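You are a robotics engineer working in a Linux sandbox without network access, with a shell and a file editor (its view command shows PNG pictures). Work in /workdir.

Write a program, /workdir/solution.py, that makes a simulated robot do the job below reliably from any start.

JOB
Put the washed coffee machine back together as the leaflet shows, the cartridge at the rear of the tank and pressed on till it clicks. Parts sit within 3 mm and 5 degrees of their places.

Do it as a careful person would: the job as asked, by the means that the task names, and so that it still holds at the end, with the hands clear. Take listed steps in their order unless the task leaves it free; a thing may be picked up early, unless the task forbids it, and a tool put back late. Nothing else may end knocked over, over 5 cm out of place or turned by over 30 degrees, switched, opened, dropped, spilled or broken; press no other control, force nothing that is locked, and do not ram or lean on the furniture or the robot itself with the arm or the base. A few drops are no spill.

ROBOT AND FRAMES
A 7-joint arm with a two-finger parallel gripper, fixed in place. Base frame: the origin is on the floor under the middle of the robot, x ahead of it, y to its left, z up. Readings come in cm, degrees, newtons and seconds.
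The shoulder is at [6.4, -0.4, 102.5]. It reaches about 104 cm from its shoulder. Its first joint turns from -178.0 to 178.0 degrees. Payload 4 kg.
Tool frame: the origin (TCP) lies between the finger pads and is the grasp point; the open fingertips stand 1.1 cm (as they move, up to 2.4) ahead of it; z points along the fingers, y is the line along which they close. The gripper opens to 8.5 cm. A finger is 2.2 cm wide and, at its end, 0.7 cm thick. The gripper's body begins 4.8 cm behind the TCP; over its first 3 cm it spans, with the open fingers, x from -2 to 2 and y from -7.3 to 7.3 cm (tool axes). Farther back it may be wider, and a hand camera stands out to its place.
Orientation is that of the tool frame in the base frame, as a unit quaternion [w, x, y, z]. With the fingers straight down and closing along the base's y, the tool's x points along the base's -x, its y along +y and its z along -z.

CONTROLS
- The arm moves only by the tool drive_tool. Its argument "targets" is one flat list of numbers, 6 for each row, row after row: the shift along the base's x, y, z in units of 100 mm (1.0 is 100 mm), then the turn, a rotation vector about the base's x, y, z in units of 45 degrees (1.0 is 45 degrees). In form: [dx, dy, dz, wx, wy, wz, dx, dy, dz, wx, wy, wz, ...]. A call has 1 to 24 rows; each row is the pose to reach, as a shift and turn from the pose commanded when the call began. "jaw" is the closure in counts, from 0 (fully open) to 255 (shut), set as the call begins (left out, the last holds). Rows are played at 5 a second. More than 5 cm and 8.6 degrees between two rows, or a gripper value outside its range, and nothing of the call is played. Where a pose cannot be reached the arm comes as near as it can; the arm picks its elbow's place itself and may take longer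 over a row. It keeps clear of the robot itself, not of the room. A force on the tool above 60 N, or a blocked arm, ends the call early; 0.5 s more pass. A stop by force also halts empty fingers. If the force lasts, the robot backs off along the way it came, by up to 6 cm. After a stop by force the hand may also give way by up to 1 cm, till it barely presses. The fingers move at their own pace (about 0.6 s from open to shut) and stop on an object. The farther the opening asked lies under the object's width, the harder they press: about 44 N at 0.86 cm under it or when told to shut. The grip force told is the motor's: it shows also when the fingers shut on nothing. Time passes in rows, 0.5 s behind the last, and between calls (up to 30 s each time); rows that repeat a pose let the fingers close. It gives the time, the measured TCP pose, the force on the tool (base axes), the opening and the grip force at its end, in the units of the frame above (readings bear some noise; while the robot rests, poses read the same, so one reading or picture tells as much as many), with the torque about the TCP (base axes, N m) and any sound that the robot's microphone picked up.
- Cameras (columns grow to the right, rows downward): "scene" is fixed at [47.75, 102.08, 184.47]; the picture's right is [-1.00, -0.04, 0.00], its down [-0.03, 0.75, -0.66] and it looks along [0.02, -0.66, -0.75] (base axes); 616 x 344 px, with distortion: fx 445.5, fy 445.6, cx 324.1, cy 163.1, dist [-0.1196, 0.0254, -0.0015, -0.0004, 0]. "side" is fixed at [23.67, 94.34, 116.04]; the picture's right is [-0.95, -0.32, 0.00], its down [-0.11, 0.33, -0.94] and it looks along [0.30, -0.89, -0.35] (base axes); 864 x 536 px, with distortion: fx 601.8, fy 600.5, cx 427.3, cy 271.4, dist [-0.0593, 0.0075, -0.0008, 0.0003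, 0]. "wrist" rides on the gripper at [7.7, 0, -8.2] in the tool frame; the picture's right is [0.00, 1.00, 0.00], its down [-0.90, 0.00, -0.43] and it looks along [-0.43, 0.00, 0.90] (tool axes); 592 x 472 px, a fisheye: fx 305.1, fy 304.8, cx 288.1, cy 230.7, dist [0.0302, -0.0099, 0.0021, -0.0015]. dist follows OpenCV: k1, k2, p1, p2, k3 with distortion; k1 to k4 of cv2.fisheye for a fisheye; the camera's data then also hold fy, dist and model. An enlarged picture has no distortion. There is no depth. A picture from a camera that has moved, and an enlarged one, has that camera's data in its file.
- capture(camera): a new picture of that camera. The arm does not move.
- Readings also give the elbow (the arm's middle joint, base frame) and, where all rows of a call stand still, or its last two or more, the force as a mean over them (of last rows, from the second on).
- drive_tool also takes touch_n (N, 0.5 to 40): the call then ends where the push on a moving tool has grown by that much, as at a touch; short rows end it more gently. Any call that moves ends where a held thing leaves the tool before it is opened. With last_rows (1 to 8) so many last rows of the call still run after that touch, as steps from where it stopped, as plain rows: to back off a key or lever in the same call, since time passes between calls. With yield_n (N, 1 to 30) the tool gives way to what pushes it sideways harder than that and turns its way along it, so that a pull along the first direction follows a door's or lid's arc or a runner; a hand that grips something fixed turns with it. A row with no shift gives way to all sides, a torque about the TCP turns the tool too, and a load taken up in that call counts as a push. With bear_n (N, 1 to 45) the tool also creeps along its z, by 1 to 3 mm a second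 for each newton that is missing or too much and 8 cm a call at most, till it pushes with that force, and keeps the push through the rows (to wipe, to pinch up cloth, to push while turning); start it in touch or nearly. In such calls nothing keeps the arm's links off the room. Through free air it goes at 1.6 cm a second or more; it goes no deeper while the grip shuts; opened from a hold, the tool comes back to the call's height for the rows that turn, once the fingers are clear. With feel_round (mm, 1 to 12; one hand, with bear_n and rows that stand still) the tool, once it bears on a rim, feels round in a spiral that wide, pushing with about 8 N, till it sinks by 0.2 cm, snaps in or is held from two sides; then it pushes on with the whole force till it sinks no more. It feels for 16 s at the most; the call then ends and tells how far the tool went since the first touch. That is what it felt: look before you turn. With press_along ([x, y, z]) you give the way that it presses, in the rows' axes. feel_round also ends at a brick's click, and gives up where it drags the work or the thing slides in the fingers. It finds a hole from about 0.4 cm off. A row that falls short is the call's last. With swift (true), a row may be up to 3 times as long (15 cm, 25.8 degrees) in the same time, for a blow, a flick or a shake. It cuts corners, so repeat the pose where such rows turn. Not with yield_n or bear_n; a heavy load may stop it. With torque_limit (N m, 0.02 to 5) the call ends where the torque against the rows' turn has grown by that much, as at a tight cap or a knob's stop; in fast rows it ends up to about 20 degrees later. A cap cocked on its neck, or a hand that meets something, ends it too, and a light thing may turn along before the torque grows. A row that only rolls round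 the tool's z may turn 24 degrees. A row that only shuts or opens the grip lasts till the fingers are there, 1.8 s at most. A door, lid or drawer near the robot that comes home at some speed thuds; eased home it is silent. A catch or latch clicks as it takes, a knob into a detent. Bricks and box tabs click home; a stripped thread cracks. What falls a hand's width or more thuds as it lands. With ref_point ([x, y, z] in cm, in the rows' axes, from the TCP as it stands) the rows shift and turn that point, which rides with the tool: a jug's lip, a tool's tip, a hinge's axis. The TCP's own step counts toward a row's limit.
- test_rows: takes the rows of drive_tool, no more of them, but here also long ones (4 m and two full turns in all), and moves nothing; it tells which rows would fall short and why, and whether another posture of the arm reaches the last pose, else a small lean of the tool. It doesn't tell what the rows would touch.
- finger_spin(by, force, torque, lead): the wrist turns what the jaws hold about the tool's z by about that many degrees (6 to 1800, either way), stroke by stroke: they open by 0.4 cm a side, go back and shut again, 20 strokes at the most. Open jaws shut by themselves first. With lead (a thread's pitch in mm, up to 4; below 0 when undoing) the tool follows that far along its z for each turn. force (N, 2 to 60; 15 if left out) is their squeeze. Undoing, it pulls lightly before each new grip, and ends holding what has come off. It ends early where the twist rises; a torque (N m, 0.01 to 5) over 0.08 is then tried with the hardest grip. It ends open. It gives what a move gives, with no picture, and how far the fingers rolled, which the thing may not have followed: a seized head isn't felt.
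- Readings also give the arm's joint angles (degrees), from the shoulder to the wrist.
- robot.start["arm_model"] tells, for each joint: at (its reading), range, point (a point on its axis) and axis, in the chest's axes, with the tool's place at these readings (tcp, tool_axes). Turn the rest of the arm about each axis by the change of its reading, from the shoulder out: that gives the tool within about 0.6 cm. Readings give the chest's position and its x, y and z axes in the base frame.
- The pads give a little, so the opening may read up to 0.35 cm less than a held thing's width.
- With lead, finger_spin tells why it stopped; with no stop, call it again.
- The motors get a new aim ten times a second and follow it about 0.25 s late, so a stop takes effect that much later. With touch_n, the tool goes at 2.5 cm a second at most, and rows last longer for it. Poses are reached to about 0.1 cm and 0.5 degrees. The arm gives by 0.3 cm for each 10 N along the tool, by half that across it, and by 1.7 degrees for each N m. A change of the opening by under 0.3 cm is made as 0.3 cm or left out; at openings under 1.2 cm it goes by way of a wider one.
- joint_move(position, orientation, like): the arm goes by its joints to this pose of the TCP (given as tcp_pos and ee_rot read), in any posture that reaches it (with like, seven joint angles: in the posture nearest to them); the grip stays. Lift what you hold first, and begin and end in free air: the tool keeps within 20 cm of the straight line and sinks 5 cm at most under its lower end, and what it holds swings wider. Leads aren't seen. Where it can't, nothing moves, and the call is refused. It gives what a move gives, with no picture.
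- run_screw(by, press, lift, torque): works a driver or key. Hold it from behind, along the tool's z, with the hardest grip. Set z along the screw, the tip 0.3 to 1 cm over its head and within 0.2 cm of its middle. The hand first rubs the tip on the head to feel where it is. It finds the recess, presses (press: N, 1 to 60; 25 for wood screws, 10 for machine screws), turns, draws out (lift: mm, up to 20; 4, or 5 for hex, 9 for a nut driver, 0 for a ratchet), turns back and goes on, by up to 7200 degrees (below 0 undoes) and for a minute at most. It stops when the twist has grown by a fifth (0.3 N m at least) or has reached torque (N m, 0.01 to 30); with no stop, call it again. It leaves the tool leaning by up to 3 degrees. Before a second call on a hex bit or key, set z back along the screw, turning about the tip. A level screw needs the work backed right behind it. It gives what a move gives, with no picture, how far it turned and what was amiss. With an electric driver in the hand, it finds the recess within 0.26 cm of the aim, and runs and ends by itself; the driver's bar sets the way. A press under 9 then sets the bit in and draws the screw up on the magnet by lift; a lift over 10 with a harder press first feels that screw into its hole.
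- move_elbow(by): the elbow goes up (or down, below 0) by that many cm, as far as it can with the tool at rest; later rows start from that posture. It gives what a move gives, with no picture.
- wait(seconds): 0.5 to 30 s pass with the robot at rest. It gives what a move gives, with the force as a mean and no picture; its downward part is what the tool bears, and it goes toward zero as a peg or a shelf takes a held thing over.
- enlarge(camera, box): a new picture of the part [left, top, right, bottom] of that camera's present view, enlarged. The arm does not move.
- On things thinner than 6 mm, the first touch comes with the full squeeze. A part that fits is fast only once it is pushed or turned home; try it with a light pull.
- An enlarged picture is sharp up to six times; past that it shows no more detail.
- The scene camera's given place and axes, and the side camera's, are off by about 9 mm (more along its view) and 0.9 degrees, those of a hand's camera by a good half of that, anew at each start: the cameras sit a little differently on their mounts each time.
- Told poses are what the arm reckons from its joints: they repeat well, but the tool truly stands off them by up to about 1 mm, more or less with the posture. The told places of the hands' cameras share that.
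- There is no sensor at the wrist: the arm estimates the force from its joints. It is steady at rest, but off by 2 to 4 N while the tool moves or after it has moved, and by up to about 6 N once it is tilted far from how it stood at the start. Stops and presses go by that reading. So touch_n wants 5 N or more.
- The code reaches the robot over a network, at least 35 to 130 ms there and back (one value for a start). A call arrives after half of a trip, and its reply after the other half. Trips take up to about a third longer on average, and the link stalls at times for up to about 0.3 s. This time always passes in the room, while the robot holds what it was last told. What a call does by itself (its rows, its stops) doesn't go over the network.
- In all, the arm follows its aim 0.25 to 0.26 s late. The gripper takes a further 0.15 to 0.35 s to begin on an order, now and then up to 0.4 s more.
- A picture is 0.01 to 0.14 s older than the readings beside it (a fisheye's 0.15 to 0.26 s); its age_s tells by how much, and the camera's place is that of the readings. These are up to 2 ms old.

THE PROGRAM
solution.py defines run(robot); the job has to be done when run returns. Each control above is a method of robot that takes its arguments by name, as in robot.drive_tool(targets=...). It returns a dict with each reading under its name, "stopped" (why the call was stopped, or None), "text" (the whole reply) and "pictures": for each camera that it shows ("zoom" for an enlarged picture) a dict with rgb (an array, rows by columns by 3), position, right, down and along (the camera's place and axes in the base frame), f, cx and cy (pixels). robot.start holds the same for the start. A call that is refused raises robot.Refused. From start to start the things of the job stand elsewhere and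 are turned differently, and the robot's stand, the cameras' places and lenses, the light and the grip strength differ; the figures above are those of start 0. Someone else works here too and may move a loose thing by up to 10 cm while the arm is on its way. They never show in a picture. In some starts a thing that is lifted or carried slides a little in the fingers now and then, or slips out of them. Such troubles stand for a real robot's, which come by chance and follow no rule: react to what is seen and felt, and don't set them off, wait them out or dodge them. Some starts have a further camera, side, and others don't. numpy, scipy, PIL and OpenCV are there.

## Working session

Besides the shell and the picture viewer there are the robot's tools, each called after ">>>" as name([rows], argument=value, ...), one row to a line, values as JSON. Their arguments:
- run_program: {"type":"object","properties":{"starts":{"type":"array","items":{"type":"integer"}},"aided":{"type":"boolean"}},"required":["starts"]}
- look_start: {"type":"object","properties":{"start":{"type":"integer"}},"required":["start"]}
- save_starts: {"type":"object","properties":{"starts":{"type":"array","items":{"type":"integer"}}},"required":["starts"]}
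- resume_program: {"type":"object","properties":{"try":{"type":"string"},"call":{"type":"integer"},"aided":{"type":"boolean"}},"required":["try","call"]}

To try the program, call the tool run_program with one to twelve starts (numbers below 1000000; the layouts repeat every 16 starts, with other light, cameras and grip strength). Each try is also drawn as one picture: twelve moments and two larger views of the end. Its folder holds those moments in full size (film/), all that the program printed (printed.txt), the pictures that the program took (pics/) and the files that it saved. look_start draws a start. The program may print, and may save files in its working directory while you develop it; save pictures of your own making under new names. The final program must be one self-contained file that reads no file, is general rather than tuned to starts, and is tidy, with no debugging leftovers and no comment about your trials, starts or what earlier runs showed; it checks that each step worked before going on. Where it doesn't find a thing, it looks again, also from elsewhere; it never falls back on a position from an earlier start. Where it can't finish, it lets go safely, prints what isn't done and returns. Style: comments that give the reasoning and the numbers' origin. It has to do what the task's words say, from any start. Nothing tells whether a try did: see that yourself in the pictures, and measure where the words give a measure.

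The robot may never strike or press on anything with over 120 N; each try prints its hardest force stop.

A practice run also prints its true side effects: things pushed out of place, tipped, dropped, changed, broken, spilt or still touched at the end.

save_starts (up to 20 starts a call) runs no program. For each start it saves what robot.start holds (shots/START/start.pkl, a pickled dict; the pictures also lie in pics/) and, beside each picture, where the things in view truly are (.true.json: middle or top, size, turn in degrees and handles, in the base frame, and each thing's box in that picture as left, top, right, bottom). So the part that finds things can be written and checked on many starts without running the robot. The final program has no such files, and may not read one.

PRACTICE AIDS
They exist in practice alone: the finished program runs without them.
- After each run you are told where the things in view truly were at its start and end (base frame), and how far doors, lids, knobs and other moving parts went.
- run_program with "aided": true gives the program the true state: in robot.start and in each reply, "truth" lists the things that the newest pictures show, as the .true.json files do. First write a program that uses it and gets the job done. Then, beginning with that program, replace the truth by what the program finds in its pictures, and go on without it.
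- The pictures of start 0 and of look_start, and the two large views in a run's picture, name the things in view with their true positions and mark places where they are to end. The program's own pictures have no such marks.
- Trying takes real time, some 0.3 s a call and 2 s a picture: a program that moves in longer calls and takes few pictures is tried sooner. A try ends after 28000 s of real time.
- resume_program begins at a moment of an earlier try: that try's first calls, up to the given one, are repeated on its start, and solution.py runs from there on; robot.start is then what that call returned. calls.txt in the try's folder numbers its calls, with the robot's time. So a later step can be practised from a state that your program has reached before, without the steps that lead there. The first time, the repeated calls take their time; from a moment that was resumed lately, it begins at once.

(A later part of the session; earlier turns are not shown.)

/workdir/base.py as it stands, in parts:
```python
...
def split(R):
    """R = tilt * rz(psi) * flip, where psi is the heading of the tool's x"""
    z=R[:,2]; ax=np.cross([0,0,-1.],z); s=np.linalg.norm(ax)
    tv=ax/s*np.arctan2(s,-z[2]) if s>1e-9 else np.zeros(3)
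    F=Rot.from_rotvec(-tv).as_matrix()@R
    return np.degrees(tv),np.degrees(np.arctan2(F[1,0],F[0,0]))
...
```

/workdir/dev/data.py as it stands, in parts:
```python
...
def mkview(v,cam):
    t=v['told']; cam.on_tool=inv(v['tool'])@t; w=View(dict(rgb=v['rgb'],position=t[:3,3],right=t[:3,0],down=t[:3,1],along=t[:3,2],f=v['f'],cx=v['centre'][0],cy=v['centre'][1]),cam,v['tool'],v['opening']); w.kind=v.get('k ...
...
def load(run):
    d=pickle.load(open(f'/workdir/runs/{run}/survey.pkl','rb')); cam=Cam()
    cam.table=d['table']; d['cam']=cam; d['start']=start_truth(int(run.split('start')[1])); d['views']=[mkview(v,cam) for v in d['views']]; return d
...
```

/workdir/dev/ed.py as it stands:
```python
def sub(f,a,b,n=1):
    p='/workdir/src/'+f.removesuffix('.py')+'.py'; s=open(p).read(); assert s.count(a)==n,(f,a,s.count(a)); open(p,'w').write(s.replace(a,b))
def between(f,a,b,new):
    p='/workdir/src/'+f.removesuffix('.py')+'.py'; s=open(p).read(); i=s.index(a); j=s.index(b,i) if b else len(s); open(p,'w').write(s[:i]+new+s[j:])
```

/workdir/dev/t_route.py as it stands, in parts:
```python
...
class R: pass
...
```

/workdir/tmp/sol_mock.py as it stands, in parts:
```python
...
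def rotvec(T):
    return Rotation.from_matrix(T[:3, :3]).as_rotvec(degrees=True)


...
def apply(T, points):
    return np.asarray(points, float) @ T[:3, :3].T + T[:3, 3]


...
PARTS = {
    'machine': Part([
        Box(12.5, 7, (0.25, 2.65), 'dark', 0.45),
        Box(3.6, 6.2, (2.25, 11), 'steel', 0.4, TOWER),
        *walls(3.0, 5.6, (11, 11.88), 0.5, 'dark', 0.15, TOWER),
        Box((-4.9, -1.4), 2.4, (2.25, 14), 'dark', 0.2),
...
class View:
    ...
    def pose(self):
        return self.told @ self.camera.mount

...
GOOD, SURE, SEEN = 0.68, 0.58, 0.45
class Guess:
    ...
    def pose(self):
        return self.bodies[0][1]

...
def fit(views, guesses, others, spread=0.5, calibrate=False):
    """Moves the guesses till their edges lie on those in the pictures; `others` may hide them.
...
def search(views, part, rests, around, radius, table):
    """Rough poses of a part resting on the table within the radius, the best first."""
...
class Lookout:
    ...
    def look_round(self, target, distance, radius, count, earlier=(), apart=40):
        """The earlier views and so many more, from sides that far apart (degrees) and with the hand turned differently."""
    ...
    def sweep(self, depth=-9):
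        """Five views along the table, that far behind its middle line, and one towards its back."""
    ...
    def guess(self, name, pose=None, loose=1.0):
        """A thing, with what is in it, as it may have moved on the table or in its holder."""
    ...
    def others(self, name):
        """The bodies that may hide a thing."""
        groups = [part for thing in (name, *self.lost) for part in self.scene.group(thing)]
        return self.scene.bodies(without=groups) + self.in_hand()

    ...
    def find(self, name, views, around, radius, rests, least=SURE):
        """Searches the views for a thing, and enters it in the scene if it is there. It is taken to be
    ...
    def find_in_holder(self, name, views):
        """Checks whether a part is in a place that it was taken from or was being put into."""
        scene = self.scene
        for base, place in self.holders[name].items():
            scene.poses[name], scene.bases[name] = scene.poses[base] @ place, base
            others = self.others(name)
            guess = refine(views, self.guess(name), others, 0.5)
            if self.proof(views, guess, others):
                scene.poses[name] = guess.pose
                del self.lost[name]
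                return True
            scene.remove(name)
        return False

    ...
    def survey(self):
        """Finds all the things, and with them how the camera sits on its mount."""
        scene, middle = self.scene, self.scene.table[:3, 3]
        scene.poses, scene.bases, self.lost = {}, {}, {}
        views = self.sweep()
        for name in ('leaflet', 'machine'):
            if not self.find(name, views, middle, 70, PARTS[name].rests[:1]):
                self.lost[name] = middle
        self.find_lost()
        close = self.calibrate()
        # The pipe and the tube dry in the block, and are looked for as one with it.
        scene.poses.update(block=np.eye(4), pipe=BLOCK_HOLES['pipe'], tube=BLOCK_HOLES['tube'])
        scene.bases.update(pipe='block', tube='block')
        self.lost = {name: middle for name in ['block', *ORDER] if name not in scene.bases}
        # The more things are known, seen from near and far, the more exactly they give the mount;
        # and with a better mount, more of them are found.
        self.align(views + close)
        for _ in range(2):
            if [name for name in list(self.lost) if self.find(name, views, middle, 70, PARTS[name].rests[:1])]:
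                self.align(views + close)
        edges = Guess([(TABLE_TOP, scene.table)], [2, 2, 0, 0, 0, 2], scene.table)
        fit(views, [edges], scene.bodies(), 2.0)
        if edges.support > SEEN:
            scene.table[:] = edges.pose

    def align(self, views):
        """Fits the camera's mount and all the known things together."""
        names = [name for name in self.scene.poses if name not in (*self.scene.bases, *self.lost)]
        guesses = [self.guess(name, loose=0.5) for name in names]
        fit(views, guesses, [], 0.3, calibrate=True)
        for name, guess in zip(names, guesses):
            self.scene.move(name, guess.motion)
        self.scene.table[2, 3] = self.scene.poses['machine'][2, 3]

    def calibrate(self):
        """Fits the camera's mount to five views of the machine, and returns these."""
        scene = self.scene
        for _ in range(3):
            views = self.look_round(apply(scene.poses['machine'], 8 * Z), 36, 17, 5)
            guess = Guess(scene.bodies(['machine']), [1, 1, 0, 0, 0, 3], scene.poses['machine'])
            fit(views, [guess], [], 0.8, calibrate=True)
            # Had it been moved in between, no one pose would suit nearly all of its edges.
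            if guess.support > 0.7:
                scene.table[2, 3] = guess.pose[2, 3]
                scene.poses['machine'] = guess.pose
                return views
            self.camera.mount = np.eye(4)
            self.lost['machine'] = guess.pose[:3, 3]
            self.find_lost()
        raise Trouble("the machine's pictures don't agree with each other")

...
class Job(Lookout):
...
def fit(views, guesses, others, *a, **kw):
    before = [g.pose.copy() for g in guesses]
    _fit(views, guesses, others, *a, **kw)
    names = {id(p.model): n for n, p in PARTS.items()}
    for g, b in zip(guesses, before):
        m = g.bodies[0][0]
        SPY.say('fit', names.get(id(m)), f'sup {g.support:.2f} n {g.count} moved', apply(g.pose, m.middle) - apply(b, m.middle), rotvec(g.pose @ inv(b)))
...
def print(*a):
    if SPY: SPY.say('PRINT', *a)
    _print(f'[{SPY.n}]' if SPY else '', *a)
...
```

```bash
cd /workdir && W=170 ./lg 025_start1057 0 95 'drive|joint' | head -120
```

```text
[ 0 0.0] > survey
[ 0 0.0] > travel
[ 4 11.2] view 4
[ 4 11.2] > travel
[ 7 14.2] view 7
[ 7 14.2] > travel
[ 10 17.2] view 10
[ 10 17.2] > travel
[ 13 20.2] view 13
[ 13 20.2] > travel
[ 16 23.2] view 16
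[ 16 23.2] > travel
[ 19 27.9] view 19
[ 19 27.9] > find leaflet
[ 19 27.9] fit leaflet sup 0.15 n 217 moved [-0.12 0.12 -0. ] [ 0. -0. -1.65]
[ 19 27.9] fit leaflet sup 0.49 n 2417 moved [-0.65 -0.13 -0. ] [-0. -0. 9.11]
[ 19 27.9] fit leaflet sup 0.57 n 2495 moved [-0.39 0.4 -0. ] [ 0. -0. 2.47]
[ 19 27.9] fit leaflet sup 0.57 n 2494 moved [ 0. 0. -0.] [ 0. -0. 0.01]
[ 19 27.9] fit leaflet sup 0.09 n 141 moved [ 0.8 -0.08 0. ] [ 0. 0. -1.07]
[ 19 27.9] fit leaflet sup 0.26 n 2073 moved [-0.56 -1.03 -0. ] [-0. -0. -0.73]
[ 19 27.9] fit leaflet sup 0.19 n 163 moved [-0.78 0.23 -0. ] [-0. -0. 0.64]
[ 19 27.9] fit leaflet sup 0.22 n 3116 moved [ 0.04 -0.27 0. ] [-0. -0. 2.59]
[ 19 27.9] fit leaflet sup 0.22 n 3166 moved [ 0.2 -1.59 -0. ] [-0. 0. -4.56]
[ 19 27.9] fit leaflet sup 0.20 n 2846 moved [-0.35 0.18 0. ] [ 0. -0. 8.08]
[ 19 27.9] fit leaflet sup 0.20 n 3467 moved [ 1.57 -0.9 -0. ] [-0. -0. 1.16]
[ 19 27.9] fit leaflet sup 0.23 n 3007 moved [-1.43 -0.39 -0. ] [-0. 0. 2.7]
[ 19 27.9] fit leaflet sup 0.24 n 3092 moved [-2.01 0.47 -0. ] [-0. 0. 4.59]
[ 19 27.9] fit leaflet sup 0.23 n 1245 moved [-0.46 0.42 0. ] [ 0. 0. -0.69]
[ 19 27.9] < find False (3.4s)
[ 19 27.9] > find machine
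[ 19 27.9] fit machine sup 0.49 n 1839 moved [-1.12 0.03 -0. ] [ 0. -0. 1.72]
[ 19 27.9] fit machine sup 0.50 n 1835 moved [ 0. 0.05 -0. ] [ 0. -0. -0.18]
[ 19 27.9] fit machine sup 0.39 n 1843 moved [ 1.67 -0.05 -0. ] [ 0. -0. 3.39]
[ 19 27.9] fit machine sup 0.51 n 1837 moved [ 0.92 0.04 -0. ] [-0. -0. 5.4]
[ 19 27.9] fit machine sup 0.51 n 1835 moved [-0.01 -0.03 -0. ] [ 0. -0. 0.2]
[ 19 27.9] fit machine sup 0.27 n 1743 moved [-0.98 0.87 -0. ] [-0. -0. -0.81]
[ 19 27.9] fit machine sup 0.39 n 1842 moved [ 1.46 1.57 -0. ] [-0. -0. 2.98]
[ 19 27.9] fit machine sup 0.51 n 1835 moved [ 0.82 0.39 -0. ] [ 0. -0. 5.92]
[ 19 27.9] fit machine sup 0.51 n 1835 moved [-0. -0. -0.] [ 0. -0. 0.13]
[ 19 27.9] fit machine sup 0.29 n 1715 moved [ 0.02 -0. 0. ] [-0. -0. 2.53]
[ 19 27.9] fit machine sup 0.32 n 1404 moved [ 1.04 -0.27 -0. ] [0. 0. 0.36]
[ 19 27.9] fit machine sup 0.26 n 1773 moved [-0.4 0.78 -0. ] [ 0. -0. 0.96]
[ 19 27.9] fit machine sup 0.32 n 454 moved [-0.79 0.54 -0. ] [-0. 0. 2.13]
[ 19 27.9] fit machine sup 0.41 n 1289 moved [-0.52 -0.27 0. ] [-0. -0. 2.18]
[ 19 27.9] fit machine sup 0.42 n 1296 moved [-0.26 -0.08 0. ] [-0. -0. 2.88]
[ 19 27.9] fit machine sup 0.37 n 1306 moved [ 0.08 0.85 -0. ] [-0. -0. 4.35]
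[ 19 27.9] fit machine sup 0.42 n 1296 moved [-0.02 0.79 0. ] [ 0. -0. 2.2]
[ 19 27.9] fit machine sup 0.43 n 1315 moved [-0.14 0.14 0. ] [0. 0. 1.63]
[ 19 27.9] fit machine sup 0.30 n 1846 moved [ 0.85 -0.38 0. ] [-0. -0. -7.81]
[ 19 27.9] fit machine sup 0.25 n 1285 moved [ 0.59 0.12 -0. ] [-0. 0. -1.3]
[ 19 27.9] < find False (4.7s)
[ 19 27.9] > travel
[ 22 41.2] view 22
[ 22 41.2] > find_in_holder leaflet
[ 22 41.2] < find_in_holder False (0.0s)
[ 22 41.2] > find leaflet
[ 22 41.2] fit leaflet sup 0.31 n 791 moved [ 0.88 -1.03 -0. ] [-0. -0. -0.71]
[ 22 41.2] < find False (0.1s)
[ 22 41.2] > travel
[ 25 46.0] view 25
[ 25 46.0] > travel
[ 28 54.9] view 28
[ 28 54.9] > find_in_holder leaflet
[ 28 54.9] < find_in_holder False (0.0s)
[ 28 54.9] > find leaflet
[ 28 54.9] fit leaflet sup 0.27 n 2514 moved [0.13 1.21 0. ] [-0. 0. -2.21]
[ 28 54.9] fit leaflet sup 0.24 n 2589 moved [ 0.28 -1.57 0. ] [ 0. 0. -2.54]
[ 28 54.9] fit leaflet sup 0.36 n 518 moved [-1.28 0.09 0. ] [0. 0. 3.13]
[ 28 54.9] fit leaflet sup 0.36 n 509 moved [-0.07 0.03 -0. ] [ 0. -0. 0.16]
[ 28 54.9] fit leaflet sup 0.23 n 2483 moved [-1.58 0.59 -0. ] [ 0. 0. -1.27]
[ 28 54.9] fit leaflet sup 0.28 n 394 moved [-0.72 0.49 -0. ] [-0. -0. 0.46]
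[ 28 54.9] fit leaflet sup 0.27 n 1391 moved [ 0.14 -0.15 0. ] [-0. 0. 4.25]
[ 28 54.9] fit leaflet sup 0.28 n 2157 moved [-1.7 0.03 0. ] [-0. -0. 1.99]
[ 28 54.9] fit leaflet sup 0.30 n 1864 moved [ 0.79 -1.09 -0. ] [ 0. -0. -1.12]
[ 28 54.9] fit leaflet sup 0.22 n 332 moved [-1.77 -0.15 -0. ] [-0. -0. -0.35]
[ 28 54.9] fit leaflet sup 0.31 n 1420 moved [-0.17 -1.18 0. ] [ 0. 0. -1.32]
[ 28 54.9] fit leaflet sup 0.27 n 1643 moved [-0.52 0.44 0. ] [-0. -0. 1.85]
[ 28 54.9] fit leaflet sup 0.28 n 1394 moved [-2.47 0.05 -0. ] [0. 0. 1.71]
[ 28 54.9] < find False (2.3s)
[ 28 54.9] > travel
[ 31 64.2] view 31
[ 31 64.2] > travel
[ 34 67.2] view 34
[ 34 67.2] > travel
[ 37 70.0] view 37
[ 37 70.0] > travel
[ 40 73.1] view 40
[ 40 73.1] > travel
[ 43 76.1] view 43
[ 43 76.1] > travel
[ 46 80.5] view 46
[ 46 80.5] > find leaflet
[ 46 80.5] fit leaflet sup 0.39 n 162 moved [3.52 0.86 0. ] [ 0. -0. 0.02]
[ 46 80.5] fit leaflet sup 0.40 n 162 moved [0.1 0.02 0. ] [ 0. -0. 0.04]
[ 46 80.5] fit leaflet sup 0.53 n 2042 moved [-0.85 0.18 -0. ] [-0. -0. 9.45]
[ 46 80.5] fit leaflet sup 0.58 n 2068 moved [-0.42 0.24 -0. ] [-0. -0. 1.82]
[ 46 80.5] fit leaflet sup 0.58 n 2069 moved [-0. 0. -0.] [-0. -0. 0.01]
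[ 46 80.5] fit leaflet sup 0.09 n 142 moved [ 0.78 -0.48 0. ] [ 0. 0. -0.6]
[ 46 80.5] fit leaflet sup 0.29 n 1731 moved [1.27 0.21 0. ] [-0. 0. -1.8]
[ 46 80.5] < find True (1.4s)
[ 46 80.5] > travel
[ 49 86.2] view 49
[ 49 86.2] > find_in_holder machine
[ 49 86.2] < find_in_holder False (0.0s)
[ 49 86.2] > find machine
[ 49 86.2] fit machine sup 0.57 n 456 moved [-1.15 -0.6 -0. ] [ 0. -0. 0.41]
[ 49 86.2] fit machine sup 0.57 n 456 moved [-0.01 -0. -0. ] [ 0. -0. 0.]
[ 49 86.2] fit machine sup 0.28 n 469 moved [ 0.19 -0.75 -0. ] [0. 0. 4.58]
[ 49 86.2] fit machine sup 0.35 n 476 moved [-0.88 -0.9 -0. ] [-0. -0. -2.82]
[ 49 86.2] fit machine sup 0.35 n 483 moved [-0.02 -0.03 -0. ] [-0. 0. -0.35]
[ 49 86.2] fit machine sup 0.31 n 420 moved [-0.44 1.17 -0. ] [ 0. -0. 1.8]
[ 49 86.2] < find False (0.4s)
[ 49 86.2] > travel
[ 52 90.6] view 52
[ 52 90.6] > travel
[ 56 97.5] view 56
[ 56 97.5] > find_in_holder machine
[ 56 97.5] < find_in_holder False (0.0s)
[ 56 97.5] > find machine
[ 56 97.5] fit machine sup 0.51 n 1390 moved [ 1.12 0.67 -0. ] [-0. -0. -5.89]
```

View /workdir/runs/025_start1057/film.png

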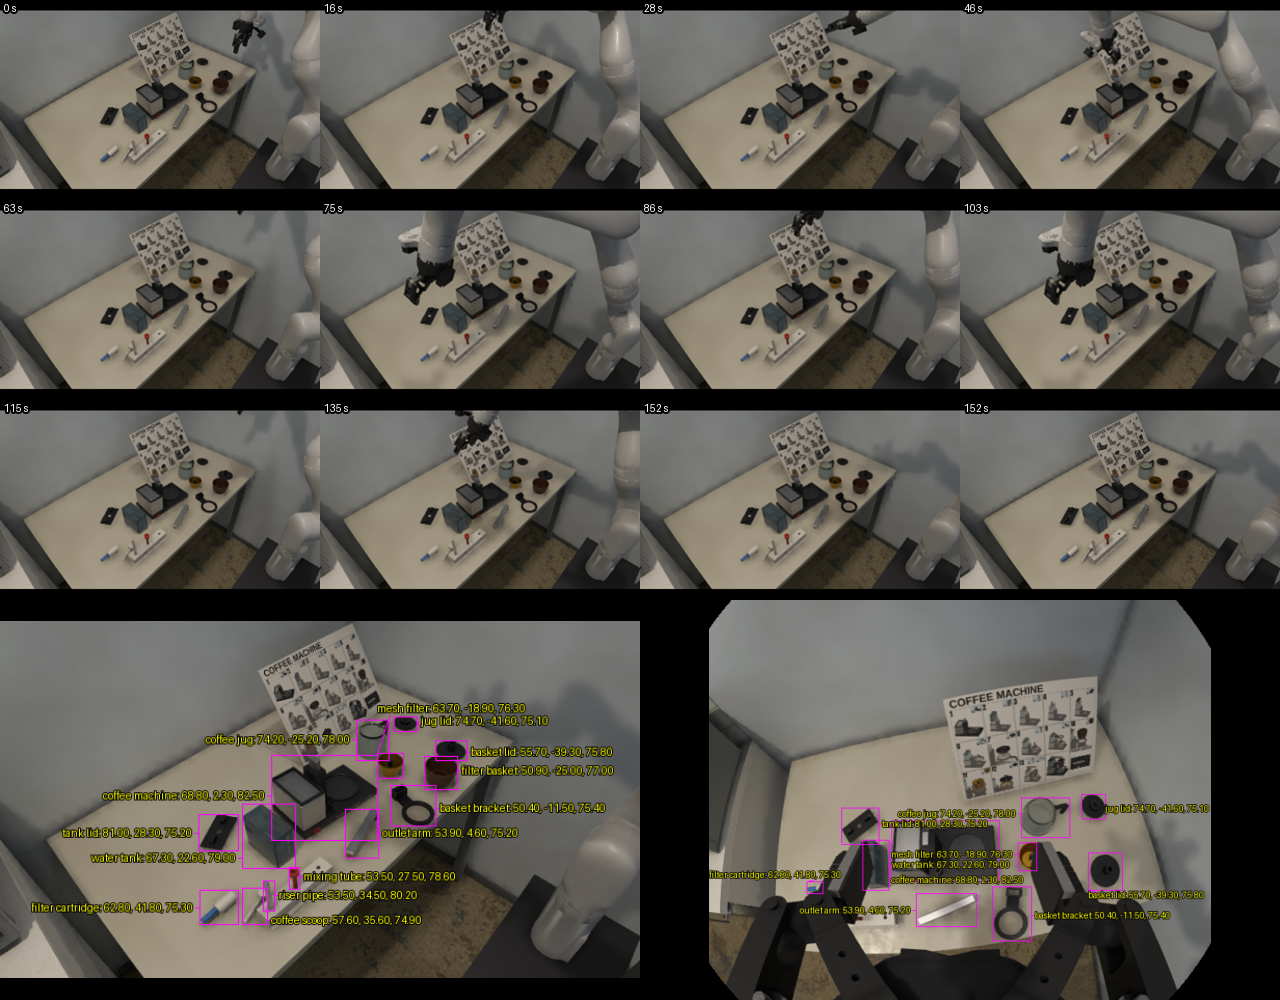

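```bash
cd /workdir && cat dev/t_survey.py | head -40; cat > tmp/q.py <<'E'
import sys,time; sys.path.insert(0,'/workdir/dev')
from t_lineup import *
import re
for run in sorted(glob.glob('/workdir/runs/01[67]_*')+glob.glob('/workdir/runs/02*')):
    if not os.path.exists(run+'/log.txt'): continue
    L=open(run+'/log.txt').read().split('\n')
    i=[k for k,l in enumerate(L) if '> find machine' in l]
    if not i: continue
    i=i[0]; j=next(k for k in range(i,len(L)) if '< find' in L[k])
    S=sorted((float(re.search(r'sup ([\d.]+)',l)[1]) for l in L[i:j] if 'fit' in l),reverse=True)
    i=[k for k,l in enumerate(L) if '> find leaflet' in l][0];j2=next(k for k in range(i,len(L)) if '< find' in L[k])
    S2=sorted((float(re.search(r'sup ([\d.]+)',l)[1]) for l in L[i:j2] if 'fit' in l),reverse=True)
    if S[0]<0.68 or S2[0]<0.62: print(run[-13:],S[:6],S2[:3])
E
python3 tmp/q.py
```

```text
from t_lineup import *
import time
for r in sorted(glob.glob('/workdir/runs/01[67]_*')+glob.glob('/workdir/runs/02*')):
    if not os.path.exists(r+'/shots.pkl'): continue
    if len(sys.argv)>1 and not any(a in r for a in sys.argv[1:]): continue
    d=pickle.load(open(r+'/shots.pkl','rb'))
    L=open(r+'/log.txt').read().split('\n'); e=[l for l in L if '< survey' in l]
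    if not e: continue
    n=int(e[0][1:5]); vs=[s for s in d['shots'] if s['kind']=='view' and s['n']<=n]
    if len(vs)!=11: print(r[-10:],'views',len(vs)); continue
    rr=R(); rr.start=d['start']; job=Job(rr)
    views=[mkview(dict(s,rgb=cv2.imdecode(s['jpg'],1)),job.camera) for s in vs]
    job.sweep=lambda *a: views[:6]; job.look_round=lambda *a,**k: views[6:]
    t=time.process_time(); job.survey()
    T={TRUTH_NAMES.get(k):t for k,t in vs[-1]['things'].items()}
    err=[np.linalg.norm((apply(p,PARTS[k].model.middle)-T[k]['centre'])[:2]) for k,p in job.scene.poses.items() if k in T and k in ORDER and k not in job.lost]
    print(r[-10:], job.camera.mount[:3,3].round(2), rotvec(job.camera.mount).round(2), f'h {job.scene.height:.2f}', list(job.lost), f'err med {np.median(err):.2f} max {max(err):.2f} {time.process_time()-t:.0f}s','| was',e[0][28:130],flush=True)
ns/016_start1 [0.62, 0.62, 0.62, 0.62, 0.62, 0.62] [0.63, 0.58, 0.51]
s/016_start13 [0.64, 0.64, 0.64, 0.64, 0.33, 0.32] [0.66, 0.66, 0.51]
ns/016_start2 [0.78, 0.78, 0.41, 0.4, 0.39, 0.38] [0.57, 0.55, 0.52]
ns/016_start4 [0.66, 0.66, 0.32, 0.28, 0.21] [0.64, 0.64, 0.64]
ns/016_start9 [0.62, 0.62, 0.62, 0.62, 0.38, 0.38] [0.65, 0.65, 0.55]
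s/017_start10 [0.61, 0.61, 0.61, 0.61, 0.61, 0.61] [0.62, 0.61, 0.61]
s/017_start12 [0.61, 0.61, 0.61, 0.61, 0.61, 0.61] [0.65, 0.65, 0.65]
s/017_start14 [0.67, 0.67, 0.67, 0.67, 0.67, 0.67] [0.47, 0.47, 0.24]
s/017_start15 [0.81, 0.81, 0.81, 0.81] [0.59, 0.59, 0.59]
ns/017_start5 [0.63, 0.62, 0.62, 0.62, 0.32, 0.29] [0.74, 0.74, 0.22]
ns/017_start8 [0.59, 0.59, 0.59, 0.59, 0.3, 0.29] [0.62, 0.62, 0.24]
021_start1004 [0.74, 0.74, 0.28, 0.27] [0.48, 0.46, 0.32]
021_start1007 [0.67, 0.67, 0.67, 0.67, 0.67, 0.67] [0.71, 0.71, 0.71]
021_start1010 [0.61, 0.61, 0.47, 0.43, 0.4, 0.33] [0.58, 0.57, 0.57]
021_start1011 [0.64, 0.64, 0.43, 0.43, 0.39, 0.36] [0.69, 0.69, 0.36]
022_start1017 [0.6, 0.6, 0.6, 0.6, 0.28, 0.28] [0.65, 0.65, 0.53]
022_start1019 [0.63, 0.63, 0.3, 0.28, 0.2] [0.51, 0.51, 0.36]
022_start1020 [0.61, 0.61, 0.61, 0.61, 0.35, 0.34] [0.66, 0.66, 0.54]
022_start1025 [0.54, 0.54, 0.54, 0.54, 0.54, 0.54] [0.56, 0.56, 0.56]
022_start1028 [0.65, 0.65, 0.41, 0.41, 0.29, 0.28] [0.64, 0.64, 0.64]
023_start1009 [0.58, 0.58, 0.58, 0.58, 0.58, 0.58] [0.49, 0.47, 0.31]
023_start1015 [0.62, 0.62, 0.62, 0.62, 0.32, 0.27] [0.69, 0.69, 0.69]
023_start1027 [0.66, 0.66, 0.66, 0.66, 0.41, 0.41] [0.65, 0.63, 0.41]
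023_start1037 [0.63, 0.63, 0.63, 0.63, 0.63, 0.63] [0.63, 0.63, 0.63]
024_start1031 [0.66, 0.66, 0.66, 0.66, 0.35, 0.34] [0.67, 0.67, 0.67]
024_start1032 [0.61, 0.61, 0.36, 0.35, 0.33, 0.27] [0.61, 0.61, 0.61]
024_start1036 [0.65, 0.65, 0.65, 0.65, 0.65, 0.65] [0.66, 0.66, 0.66]
024_start1040 [0.63, 0.63, 0.63, 0.63, 0.39, 0.38] [0.66, 0.66, 0.57]
024_start1041 [0.76, 0.76, 0.76, 0.76] [0.61, 0.6, 0.31]
025_start1043 [0.59, 0.59, 0.59, 0.59, 0.38, 0.38] [0.6, 0.6, 0.49]
025_start1044 [0.59, 0.59, 0.59, 0.59, 0.58, 0.44] [0.64, 0.64, 0.36]
025_start1046 [0.6, 0.6, 0.6, 0.6, 0.27, 0.24] [0.62, 0.62, 0.62]
025_start1057 [0.51, 0.51, 0.51, 0.51, 0.5, 0.49] [0.57, 0.57, 0.49]
```

```bash
cd /workdir && cat > tmp/e1.py <<'E'
import sys; sys.path.insert(0,'/workdir/dev')
from ed import *
sub('g_look','''        views = self.sweep()
        for name in ('leaflet', 'machine'):
''','''        views = self.sweep()
        self.guess_mount(views)
        for name in ('leaflet', 'machine'):
''')
sub('g_look','''    def align(self, views):''','''    def guess_mount(self, views):
        """A first fit of the camera's mount, to what is most like the machine. With the mount as it is
        told, the views may disagree by half a centimetre, and then they bear nothing out."""
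        scene, machine = self.scene, PARTS['machine']
        best = (SURE, np.eye(4), scene.height)
        for rough in search(views, machine, machine.rests, scene.table[:3, 3], 70, scene.table)[:5]:
            guess, self.camera.mount = self.guess('machine', rough), np.eye(4)
            fit(views, [guess], [], 1.2, calibrate=True)
            if guess.support > best[0]:
                best = (guess.support, self.camera.mount, guess.pose[2, 3])
        _, self.camera.mount, scene.table[2, 3] = best

    def align(self, views):''')
sub('g_look','''        scene = self.scene
        for _ in range(3):
            views = self.look_round(apply(scene.poses['machine'], 8 * Z), 36, 17, 5)''','''        scene, mount = self.scene, self.camera.mount
        for _ in range(3):
            views = self.look_round(apply(scene.poses['machine'], 8 * Z), 36, 17, 5)''')
sub('g_look','''            self.camera.mount = np.eye(4)
            self.lost['machine']''','''            self.camera.mount = mount
            self.lost['machine']''')
E
python3 tmp/e1.py; cat > dev/t_mount.py <<'E'
from t_lineup import *
import time, g_look
runs=sorted(glob.glob('/workdir/runs/01[67]_*')+glob.glob('/workdir/runs/02*'))
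for r in runs[int(sys.argv[1])::2]:
    if not os.path.exists(r+'/shots.pkl'): continue
    d=pickle.load(open(r+'/shots.pkl','rb'))
    vs=[s for s in d['shots'] if s['kind']=='view']
    L=open(r+'/log.txt').read().split('\n')
    if '> survey' not in L[0]: continue
    rr=R(); rr.start=d['start']; job=Job(rr)
    views=[mkview(dict(s,rgb=cv2.imdecode(s['jpg'],1)),job.camera) for s in vs[:6]]
    t=time.process_time(); job.guess_mount(views); t=time.process_time()-t
    out=[]
    for name in ('leaflet','machine'):
        ok=job.find(name,views,job.scene.table[:3,3],70,PARTS[name].rests[:1])
        if ok:
            g=job.guess(name); fit(views,[g],job.others(name),0.2); out.append(round(g.support,2))
        else: out.append('NO')
    print(r[-13:],out,job.camera.mount[:3,3].round(1),rotvec(job.camera.mount).round(1),'final',vs[-1]['mount'][:3,3].round(1),rotvec(vs[-1]['mount']).round(1),'h %.2f'%job.scene.height,'%.0fs'%t,flush=True)
E
cd dev; (OMP_NUM_THREADS=1 python3 t_mount.py 0 > ../tmp/m0.txt 2>&1 &  OMP_NUM_THREADS=1 python3 t_mount.py 1 > ../tmp/m1.txt 2>&1; wait); sort ../tmp/m0.txt ../tmp/m1.txt | cut -c1-170
```

```text
021_start1000 ['NO', np.float64(0.85)] [ 0.1 -0.2  0. ] [-0.4  0.2  0. ] final [-0.3  0.1  0.1] [-0.4  0.2 -0.1] h 73.95 2s
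021_start1001 [np.float64(0.72), np.float64(0.84)] [-0.1 -0.5 -0.6] [ 0.4 -0.2  0.2] final [ 0.1 -0.3 -0.5] [ 0.2 -0.3  0.3] h 73.83 2s
021_start1002 [np.float64(0.74), np.float64(0.82)] [0.4 0.4 0. ] [0.2 0.3 0.4] final [ 0.2 -0.  -0.2] [-0.1  0.1  0.2] h 74.06 2s
021_start1003 [np.float64(0.72), np.float64(0.8)] [ 0.1 -0.6  0.5] [ 0.3 -0.5 -0.1] final [-0.2 -0.4  0.5] [ 0.4 -0.6 -0.1] h 74.02 2s
021_start1005 [np.float64(0.77), np.float64(0.83)] [ 0.  -0.5 -0.4] [ 0.  -0.3  0.3] final [-0.1 -0.3 -0.4] [ 0.4 -0.4  0.2] h 73.94 2s
021_start1006 [np.float64(0.76), np.float64(0.81)] [0.2 0.4 0.1] [ 0.4 -0.   0.2] final [-0.2  0.5  0.1] [ 0.4  0.  -0.1] h 73.92 2s
021_start1007 [np.float64(0.72), np.float64(0.83)] [ 0.6  0.2 -0.1] [0.2 0.2 0.5] final [ 0.6 -0.2 -0.3] [0.2 0.2 0.6] h 73.87 2s
021_start1008 [np.float64(0.75), np.float64(0.86)] [-0.8 -0.2  0.2] [-0.2  0.6  0.7] final [-0.6 -0.2  0.4] [-0.5  0.4  0.6] h 73.99 2s
021_start1010 [np.float64(0.73), np.float64(0.85)] [-0.  -0.4  0.5] [-0.1 -0.6  0.8] final [ 0.1 -0.2  0.6] [-0.2 -0.5  0.9] h 74.06 2s
021_start1011 [np.float64(0.75), np.float64(0.85)] [ 0.1 -0.6 -0.9] [-0.1  0.  -0.2] final [-0.  -0.4 -1. ] [-0.1  0.1 -0.1] h 73.74 2s
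021_start1014 [np.float64(0.72), np.float64(0.82)] [ 0.7 -0.3  0.6] [ 0.3 -0.1  0.1] final [ 0.6 -0.1  0.5] [0.3 0.2 0.1] h 73.92 2s
022_start1016 [np.float64(0.75), np.float64(0.85)] [ 0.1 -0.   0.1] [-0.1 -0.5 -0.2] final [-0.1  0.3  0.2] [-0.  -0.4 -0.2] h 73.87 2s
022_start1017 [np.float64(0.71), np.float64(0.82)] [ 0.6 -0.5 -0.9] [-0.1 -0.4  0.4] final [ 0.2  0.2 -0.9] [-0.  -0.2  0.3] h 73.77 2s
022_start1018 [np.float64(0.72), np.float64(0.82)] [-0.2 -0.2  0.1] [-0.1 -0.3  0.4] final [-0.1  0.1  0.1] [-0.1 -0.4  0.4] h 73.88 2s
022_start1019 [np.float64(0.7), np.float64(0.77)] [-0.1  0.2  0.9] [-0.2 -0.2  0.3] final [-0.2  0.3  0.6] [-0.2 -0.2  0.3] h 73.70 2s
022_start1020 [np.float64(0.75), np.float64(0.84)] [-1.1 -0.1  0.4] [-0.3 -0.1  0.8] final [-0.5 -0.4  0.2] [-0.3  0.2  1. ] h 73.96 2s
022_start1021 [np.float64(0.79), np.float64(0.84)] [-0.4 -0.  -0.3] [-0.6  0.1 -0.1] final [-0.   0.4 -0.1] [-0.7 -0.1  0. ] h 74.04 2s
022_start1024 [np.float64(0.73), np.float64(0.84)] [-0.3 -0.2  0.8] [ 0.2  0.  -0. ] final [-0.3  0.1  0.8] [-0.1  0.  -0.1] h 73.80 2s
022_start1025 [np.float64(0.65), np.float64(0.77)] [-0.2 -1.  -0.4] [-0.3 -0.5  0.6] final [-1.3 -0.4 -1. ] [-0.2 -0.2  0.4] h 72.96 2s
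022_start1026 [np.float64(0.74), np.float64(0.86)] [ 0.4 -0.5  1. ] [-0.1 -0.2  0.6] final [ 0.4 -0.3  1. ] [-0.1 -0.2  0.5] h 73.85 2s
022_start1028 [np.float64(0.71), np.float64(0.8)] [ 0.3 -0.1  0.1] [-0.2  0.6 -0.4] final [-0.1 -0.   0.1] [ 0.   0.6 -0.5] h 73.72 2s
023_start1009 [np.float64(0.62), np.float64(0.84)] [-0.4  0.4 -1.2] [ 0.  -0.1 -0.7] final [-0.3  0.7 -1.2] [ 0.2  0.  -0.6] h 73.96 2s
023_start1012 [np.float64(0.75), np.float64(0.83)] [0.4 0.5 0.5] [-0.1 -0.4  0.2] final [0.1 0.8 0.5] [ 0.  -0.3  0.1] h 73.89 2s
023_start1013 ['NO', np.float64(0.83)] [ 0.5 -0.5 -0.8] [-0.1 -0.3  0.2] final [ 0.3 -0.2 -0.7] [-0.2 -0.1  0.2] h 74.06 2s
023_start1015 [np.float64(0.75), np.float64(0.8)] [ 0.6 -0.3 -0.7] [-0.1  0.1 -0.1] final [ 0.4  0.1 -0.8] [-0.2  0.1 -0.1] h 73.89 2s
023_start1022 [np.float64(0.72), np.float64(0.83)] [-0.2 -0.5  0. ] [ 0.1  0.  -0.4] final [-0.1 -0.1  0.1] [ 0.1  0.2 -0.2] h 73.99 2s
023_start1023 [np.float64(0.7), np.float64(0.85)] [-0.  -0.8 -0.6] [-0.6 -0.1 -0.4] final [ 0.5 -0.3 -0.6] [-0.5  0.   0.3] h 73.80 2s
023_start1027 ['NO', np.float64(0.8)] [ 0.9 -0.   0.6] [-0.1  0.  -0.4] final [0.8 0.3 0.6] [ 0.   0.1 -0.5] h 73.93 2s
023_start1030 [np.float64(0.75), np.float64(0.84)] [-0.2 -0.2 -0.6] [ 0.2 -0.   0.1] final [-0.2 -0.  -0.7] [0.3 0.1 0.2] h 73.96 2s
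023_start1034 [np.float64(0.71), np.float64(0.84)] [ 0.4 -0.3 -0.5] [-0.1  0.  -0.3] final [ 0.1 -0.4 -0.4] [-0.4  0.2 -0.1] h 73.75 2s
023_start1037 [np.float64(0.77), np.float64(0.85)] [-0.4  0.2 -0.1] [-0.4 -0.6  0.3] final [-0.3  0.5  0. ] [-0.3 -0.6  0.3] h 74.09 2s
024_start1029 [np.float64(0.73), np.float64(0.84)] [ 0.4  0.1 -0.2] [0.2 0.3 0.2] final [0.3 0.2 0.2] [0.1 0.4 0.3] h 74.16 2s
024_start1031 [np.float64(0.72), np.float64(0.78)] [ 0.3  0.2 -0.3] [-0.1  0.1 -0.1] final [-0.2  0.5 -0.5] [ 0.1  0.2 -0. ] h 73.80 2s
024_start1032 [np.float64(0.73), np.float64(0.84)] [ 0.2 -0.1 -0.7] [-0.1 -0.4  0.6] final [ 0.2  0.3 -0.9] [-0.1 -0.3  0.6] h 73.63 2s
024_start1033 [np.float64(0.71), np.float64(0.83)] [ 0.8 -0.  -0.2] [-0.1 -0.  -0.2] final [ 0.7  0.4 -0.3] [-0.1  0.1 -0.3] h 73.92 2s
024_start1035 [np.float64(0.78), np.float64(0.85)] [ 0.  -0.3 -0.5] [-0.4  0.3  0.2] final [-0.1  0.2 -0.6] [-0.3  0.3  0.3] h 73.75 2s
024_start1036 [np.float64(0.72), np.float64(0.8)] [ 0.4  0.4 -0.5] [-0.5  0.1  0.3] final [ 0.2  0.2 -0.6] [-0.7  0.1  0.2] h 73.87 2s
024_start1038 [np.float64(0.77), np.float64(0.86)] [ 0.3  0.1 -0.1] [-0.3  0.  -0.3] final [ 0.1  0.3 -0.1] [-0.2  0.2 -0.2] h 73.96 2s
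024_start1039 [np.float64(0.75), np.float64(0.89)] [ 0.3  0.  -0. ] [ 0.3  0.  -0.1] final [ 0.4 -0.3 -0.3] [ 0.4  0.1 -0. ] h 73.80 2s
024_start1040 [np.float64(0.75), np.float64(0.83)] [-0.5 -0.3 -0.6] [-0.4 -0.   0.3] final [-0.6 -0.1 -0.7] [-0.5  0.   0.3] h 73.89 2s
024_start1041 [np.float64(0.74), np.float64(0.86)] [ 0.3 -0.7  0.3] [-0.4  0.2 -0.1] final [ 0.1 -0.3  0.3] [-0.3  0.4 -0.1] h 73.87 2s
025_start1042 [np.float64(0.73), np.float64(0.84)] [-0.2 -0.1  0.2] [-0.1  0.5 -0.1] final [-0.2  0.2  0.3] [-0.   0.6  0. ] h 73.87 2s
025_start1043 [np.float64(0.64), np.float64(0.76)] [-0.8 -0.8  0.2] [-0.1  0.4  0.6] final [-0.3 -0.4 -0. ] [0.1 0.1 0.8] h 73.65 2s
025_start1044 [np.float64(0.75), np.float64(0.82)] [ 0.4 -0.6 -1.4] [-0.2 -0.2  0.3] final [ 0.2 -0.2 -1.4] [-0.1 -0.   0.2] h 73.82 2s
025_start1045 [np.float64(0.77), np.float64(0.85)] [-0.3 -0.2 -0. ] [-0.1 -0.1 -0.3] final [-0.1 -0.2  0.4] [-0.3 -0.  -0.2] h 74.37 2s
025_start1046 [np.float64(0.71), np.float64(0.81)] [ 0.1  0.1 -0.9] [ 0.1  0.2 -0.4] final [-0.2  0.1 -0.9] [ 0.1  0.4 -0.4] h 73.88 2s
025_start1047 [np.float64(0.78), np.float64(0.86)] [-0.   0.1  0.3] [-0.2 -0.3  0.3] final [-0.1  0.4  0.5] [-0.2 -0.1  0.3] h 73.91 2s
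025_start1049 [np.float64(0.72), np.float64(0.83)] [-0.  -0.3 -0.1] [ 0.  -0.2 -0.3] final [-0.2  0.4 -0. ] [ 0.1 -0.1 -0.4] h 73.91 2s
025_start1051 [np.float64(0.73), np.float64(0.79)] [ 0.3 -0.   0.3] [-0.3 -0.3  0.2] final [-0.   0.1  0.3] [-0.2 -0.4  0.2] h 73.88 2s
025_start1055 [np.float64(0.7), np.float64(0.87)] [0.2 0.3 0.3] [-0.3  0.2 -0.5] final [-0.6 -0.1  0.2] [-0.3  0.3 -0.3] h 73.60 2s
025_start1057 [np.float64(0.65), np.float64(0.77)] [ 0.5  0.2 -1.5] [-0.6 -0.1 -0.3] final [0. 0. 0.] [0. 0. 0.] h 73.79 2s
ns/016_start0 [np.float64(0.73), np.float64(0.81)] [ 0.5 -0.2 -0. ] [-0.6  0.4  0.1] final [0.3 0.1 0. ] [-0.7  0.4  0.1] h 73.95 2s
ns/016_start1 [np.float64(0.76), np.float64(0.86)] [ 0.2 -0.3  1. ] [-0.1 -0.5  0.6] final [-0.3  0.2  0.8] [ 0.1 -0.4  0.4] h 73.71 2s
ns/016_start2 ['NO', np.float64(0.87)] [ 0.5 -0.1  0.2] [ 0.3 -0.1  0.3] final [0.4 0.2 0.3] [0.3 0.  0.3] h 73.91 2s
ns/016_start3 [np.float64(0.69), np.float64(0.8)] [-0.7 -0.3 -0.2] [ 0.3 -0.4 -0.9] final [-0.4  0.  -0.3] [ 0.3 -0.3 -0.6] h 73.57 2s
ns/016_start4 [np.float64(0.7), np.float64(0.8)] [ 0.1 -0.  -0.5] [-0.3 -0.1  0.5] final [-0.   0.4 -0.6] [-0.  -0.1  0.4] h 73.88 2s
ns/016_start7 [np.float64(0.61), np.float64(0.86)] [-0.   0.1 -0.8] [-0.2 -0.1 -0.2] final [ 0.1  0.4 -0.8] [-0.2  0.1 -0. ] h 73.81 2s
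ns/016_start9 [np.float64(0.7), np.float64(0.78)] [-0.1 -0.3 -0.4] [-0.2  0.4 -0.6] final [ 0.  -0.4 -0.2] [-0.   0.5 -0.4] h 74.14 2s
ns/017_start5 [np.float64(0.76), np.float64(0.83)] [-0.1 -0.7 -0.4] [-0.5  0.2  0.3] final [-0.4 -0.3 -1. ] [-0.7  0.3  0.1] h 73.17 2s
ns/017_start6 [np.float64(0.77), np.float64(0.85)] [ 0.3  0.5 -0.2] [ 0.4 -0.4  0.4] final [ 0.2  0.5 -0.3] [ 0.4 -0.3  0.4] h 73.97 2s
ns/017_start8 [np.float64(0.71), np.float64(0.83)] [-0.4  0.  -0.7] [ 0.1 -0.7  0.5] final [-0.4  0.5 -0.5] [ 0.2 -0.5  0.4] h 73.88 2s
s/016_start13 [np.float64(0.75), np.float64(0.83)] [ 0.8 -0.1  1. ] [ 0. -0.  0.] final [0.4 0.2 0.9] [ 0.1  0.1 -0.1] h 73.82 2s
s/017_start10 [np.float64(0.71), np.float64(0.83)] [-0.   0.1 -1. ] [-0.1  0.4 -0.3] final [ 0.3 -0.1 -0.9] [-0.3  0.2 -0.3] h 74.05 2s
s/017_start11 [np.float64(0.59), np.float64(0.82)] [ 0.4  0.1 -0.4] [-0.3 -0.2 -0.2] final [ 0.  -0.2 -0.5] [-0.1 -0.  -0.1] h 73.81 2s
s/017_start12 [np.float64(0.71), np.float64(0.79)] [ 0.2  0.  -0.9] [-0.   0.1  0.2] final [-0.4 -0.2 -0.8] [-0.1  0.   0. ] h 73.99 2s
s/017_start14 ['NO', 'NO'] [-0.2 -0.   0.8] [0.1 0.3 0.1] final [ 0.1 -0.   0.7] [-0.   0.2  0.1] h 73.89 2s
s/017_start15 [np.float64(0.59), np.float64(0.88)] [ 0.3 -0.9 -0.1] [-0.5  0.4  0.4] final [ 0.  -0.3 -0.3] [-0.5  0.5  0.3] h 73.83 2s
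```

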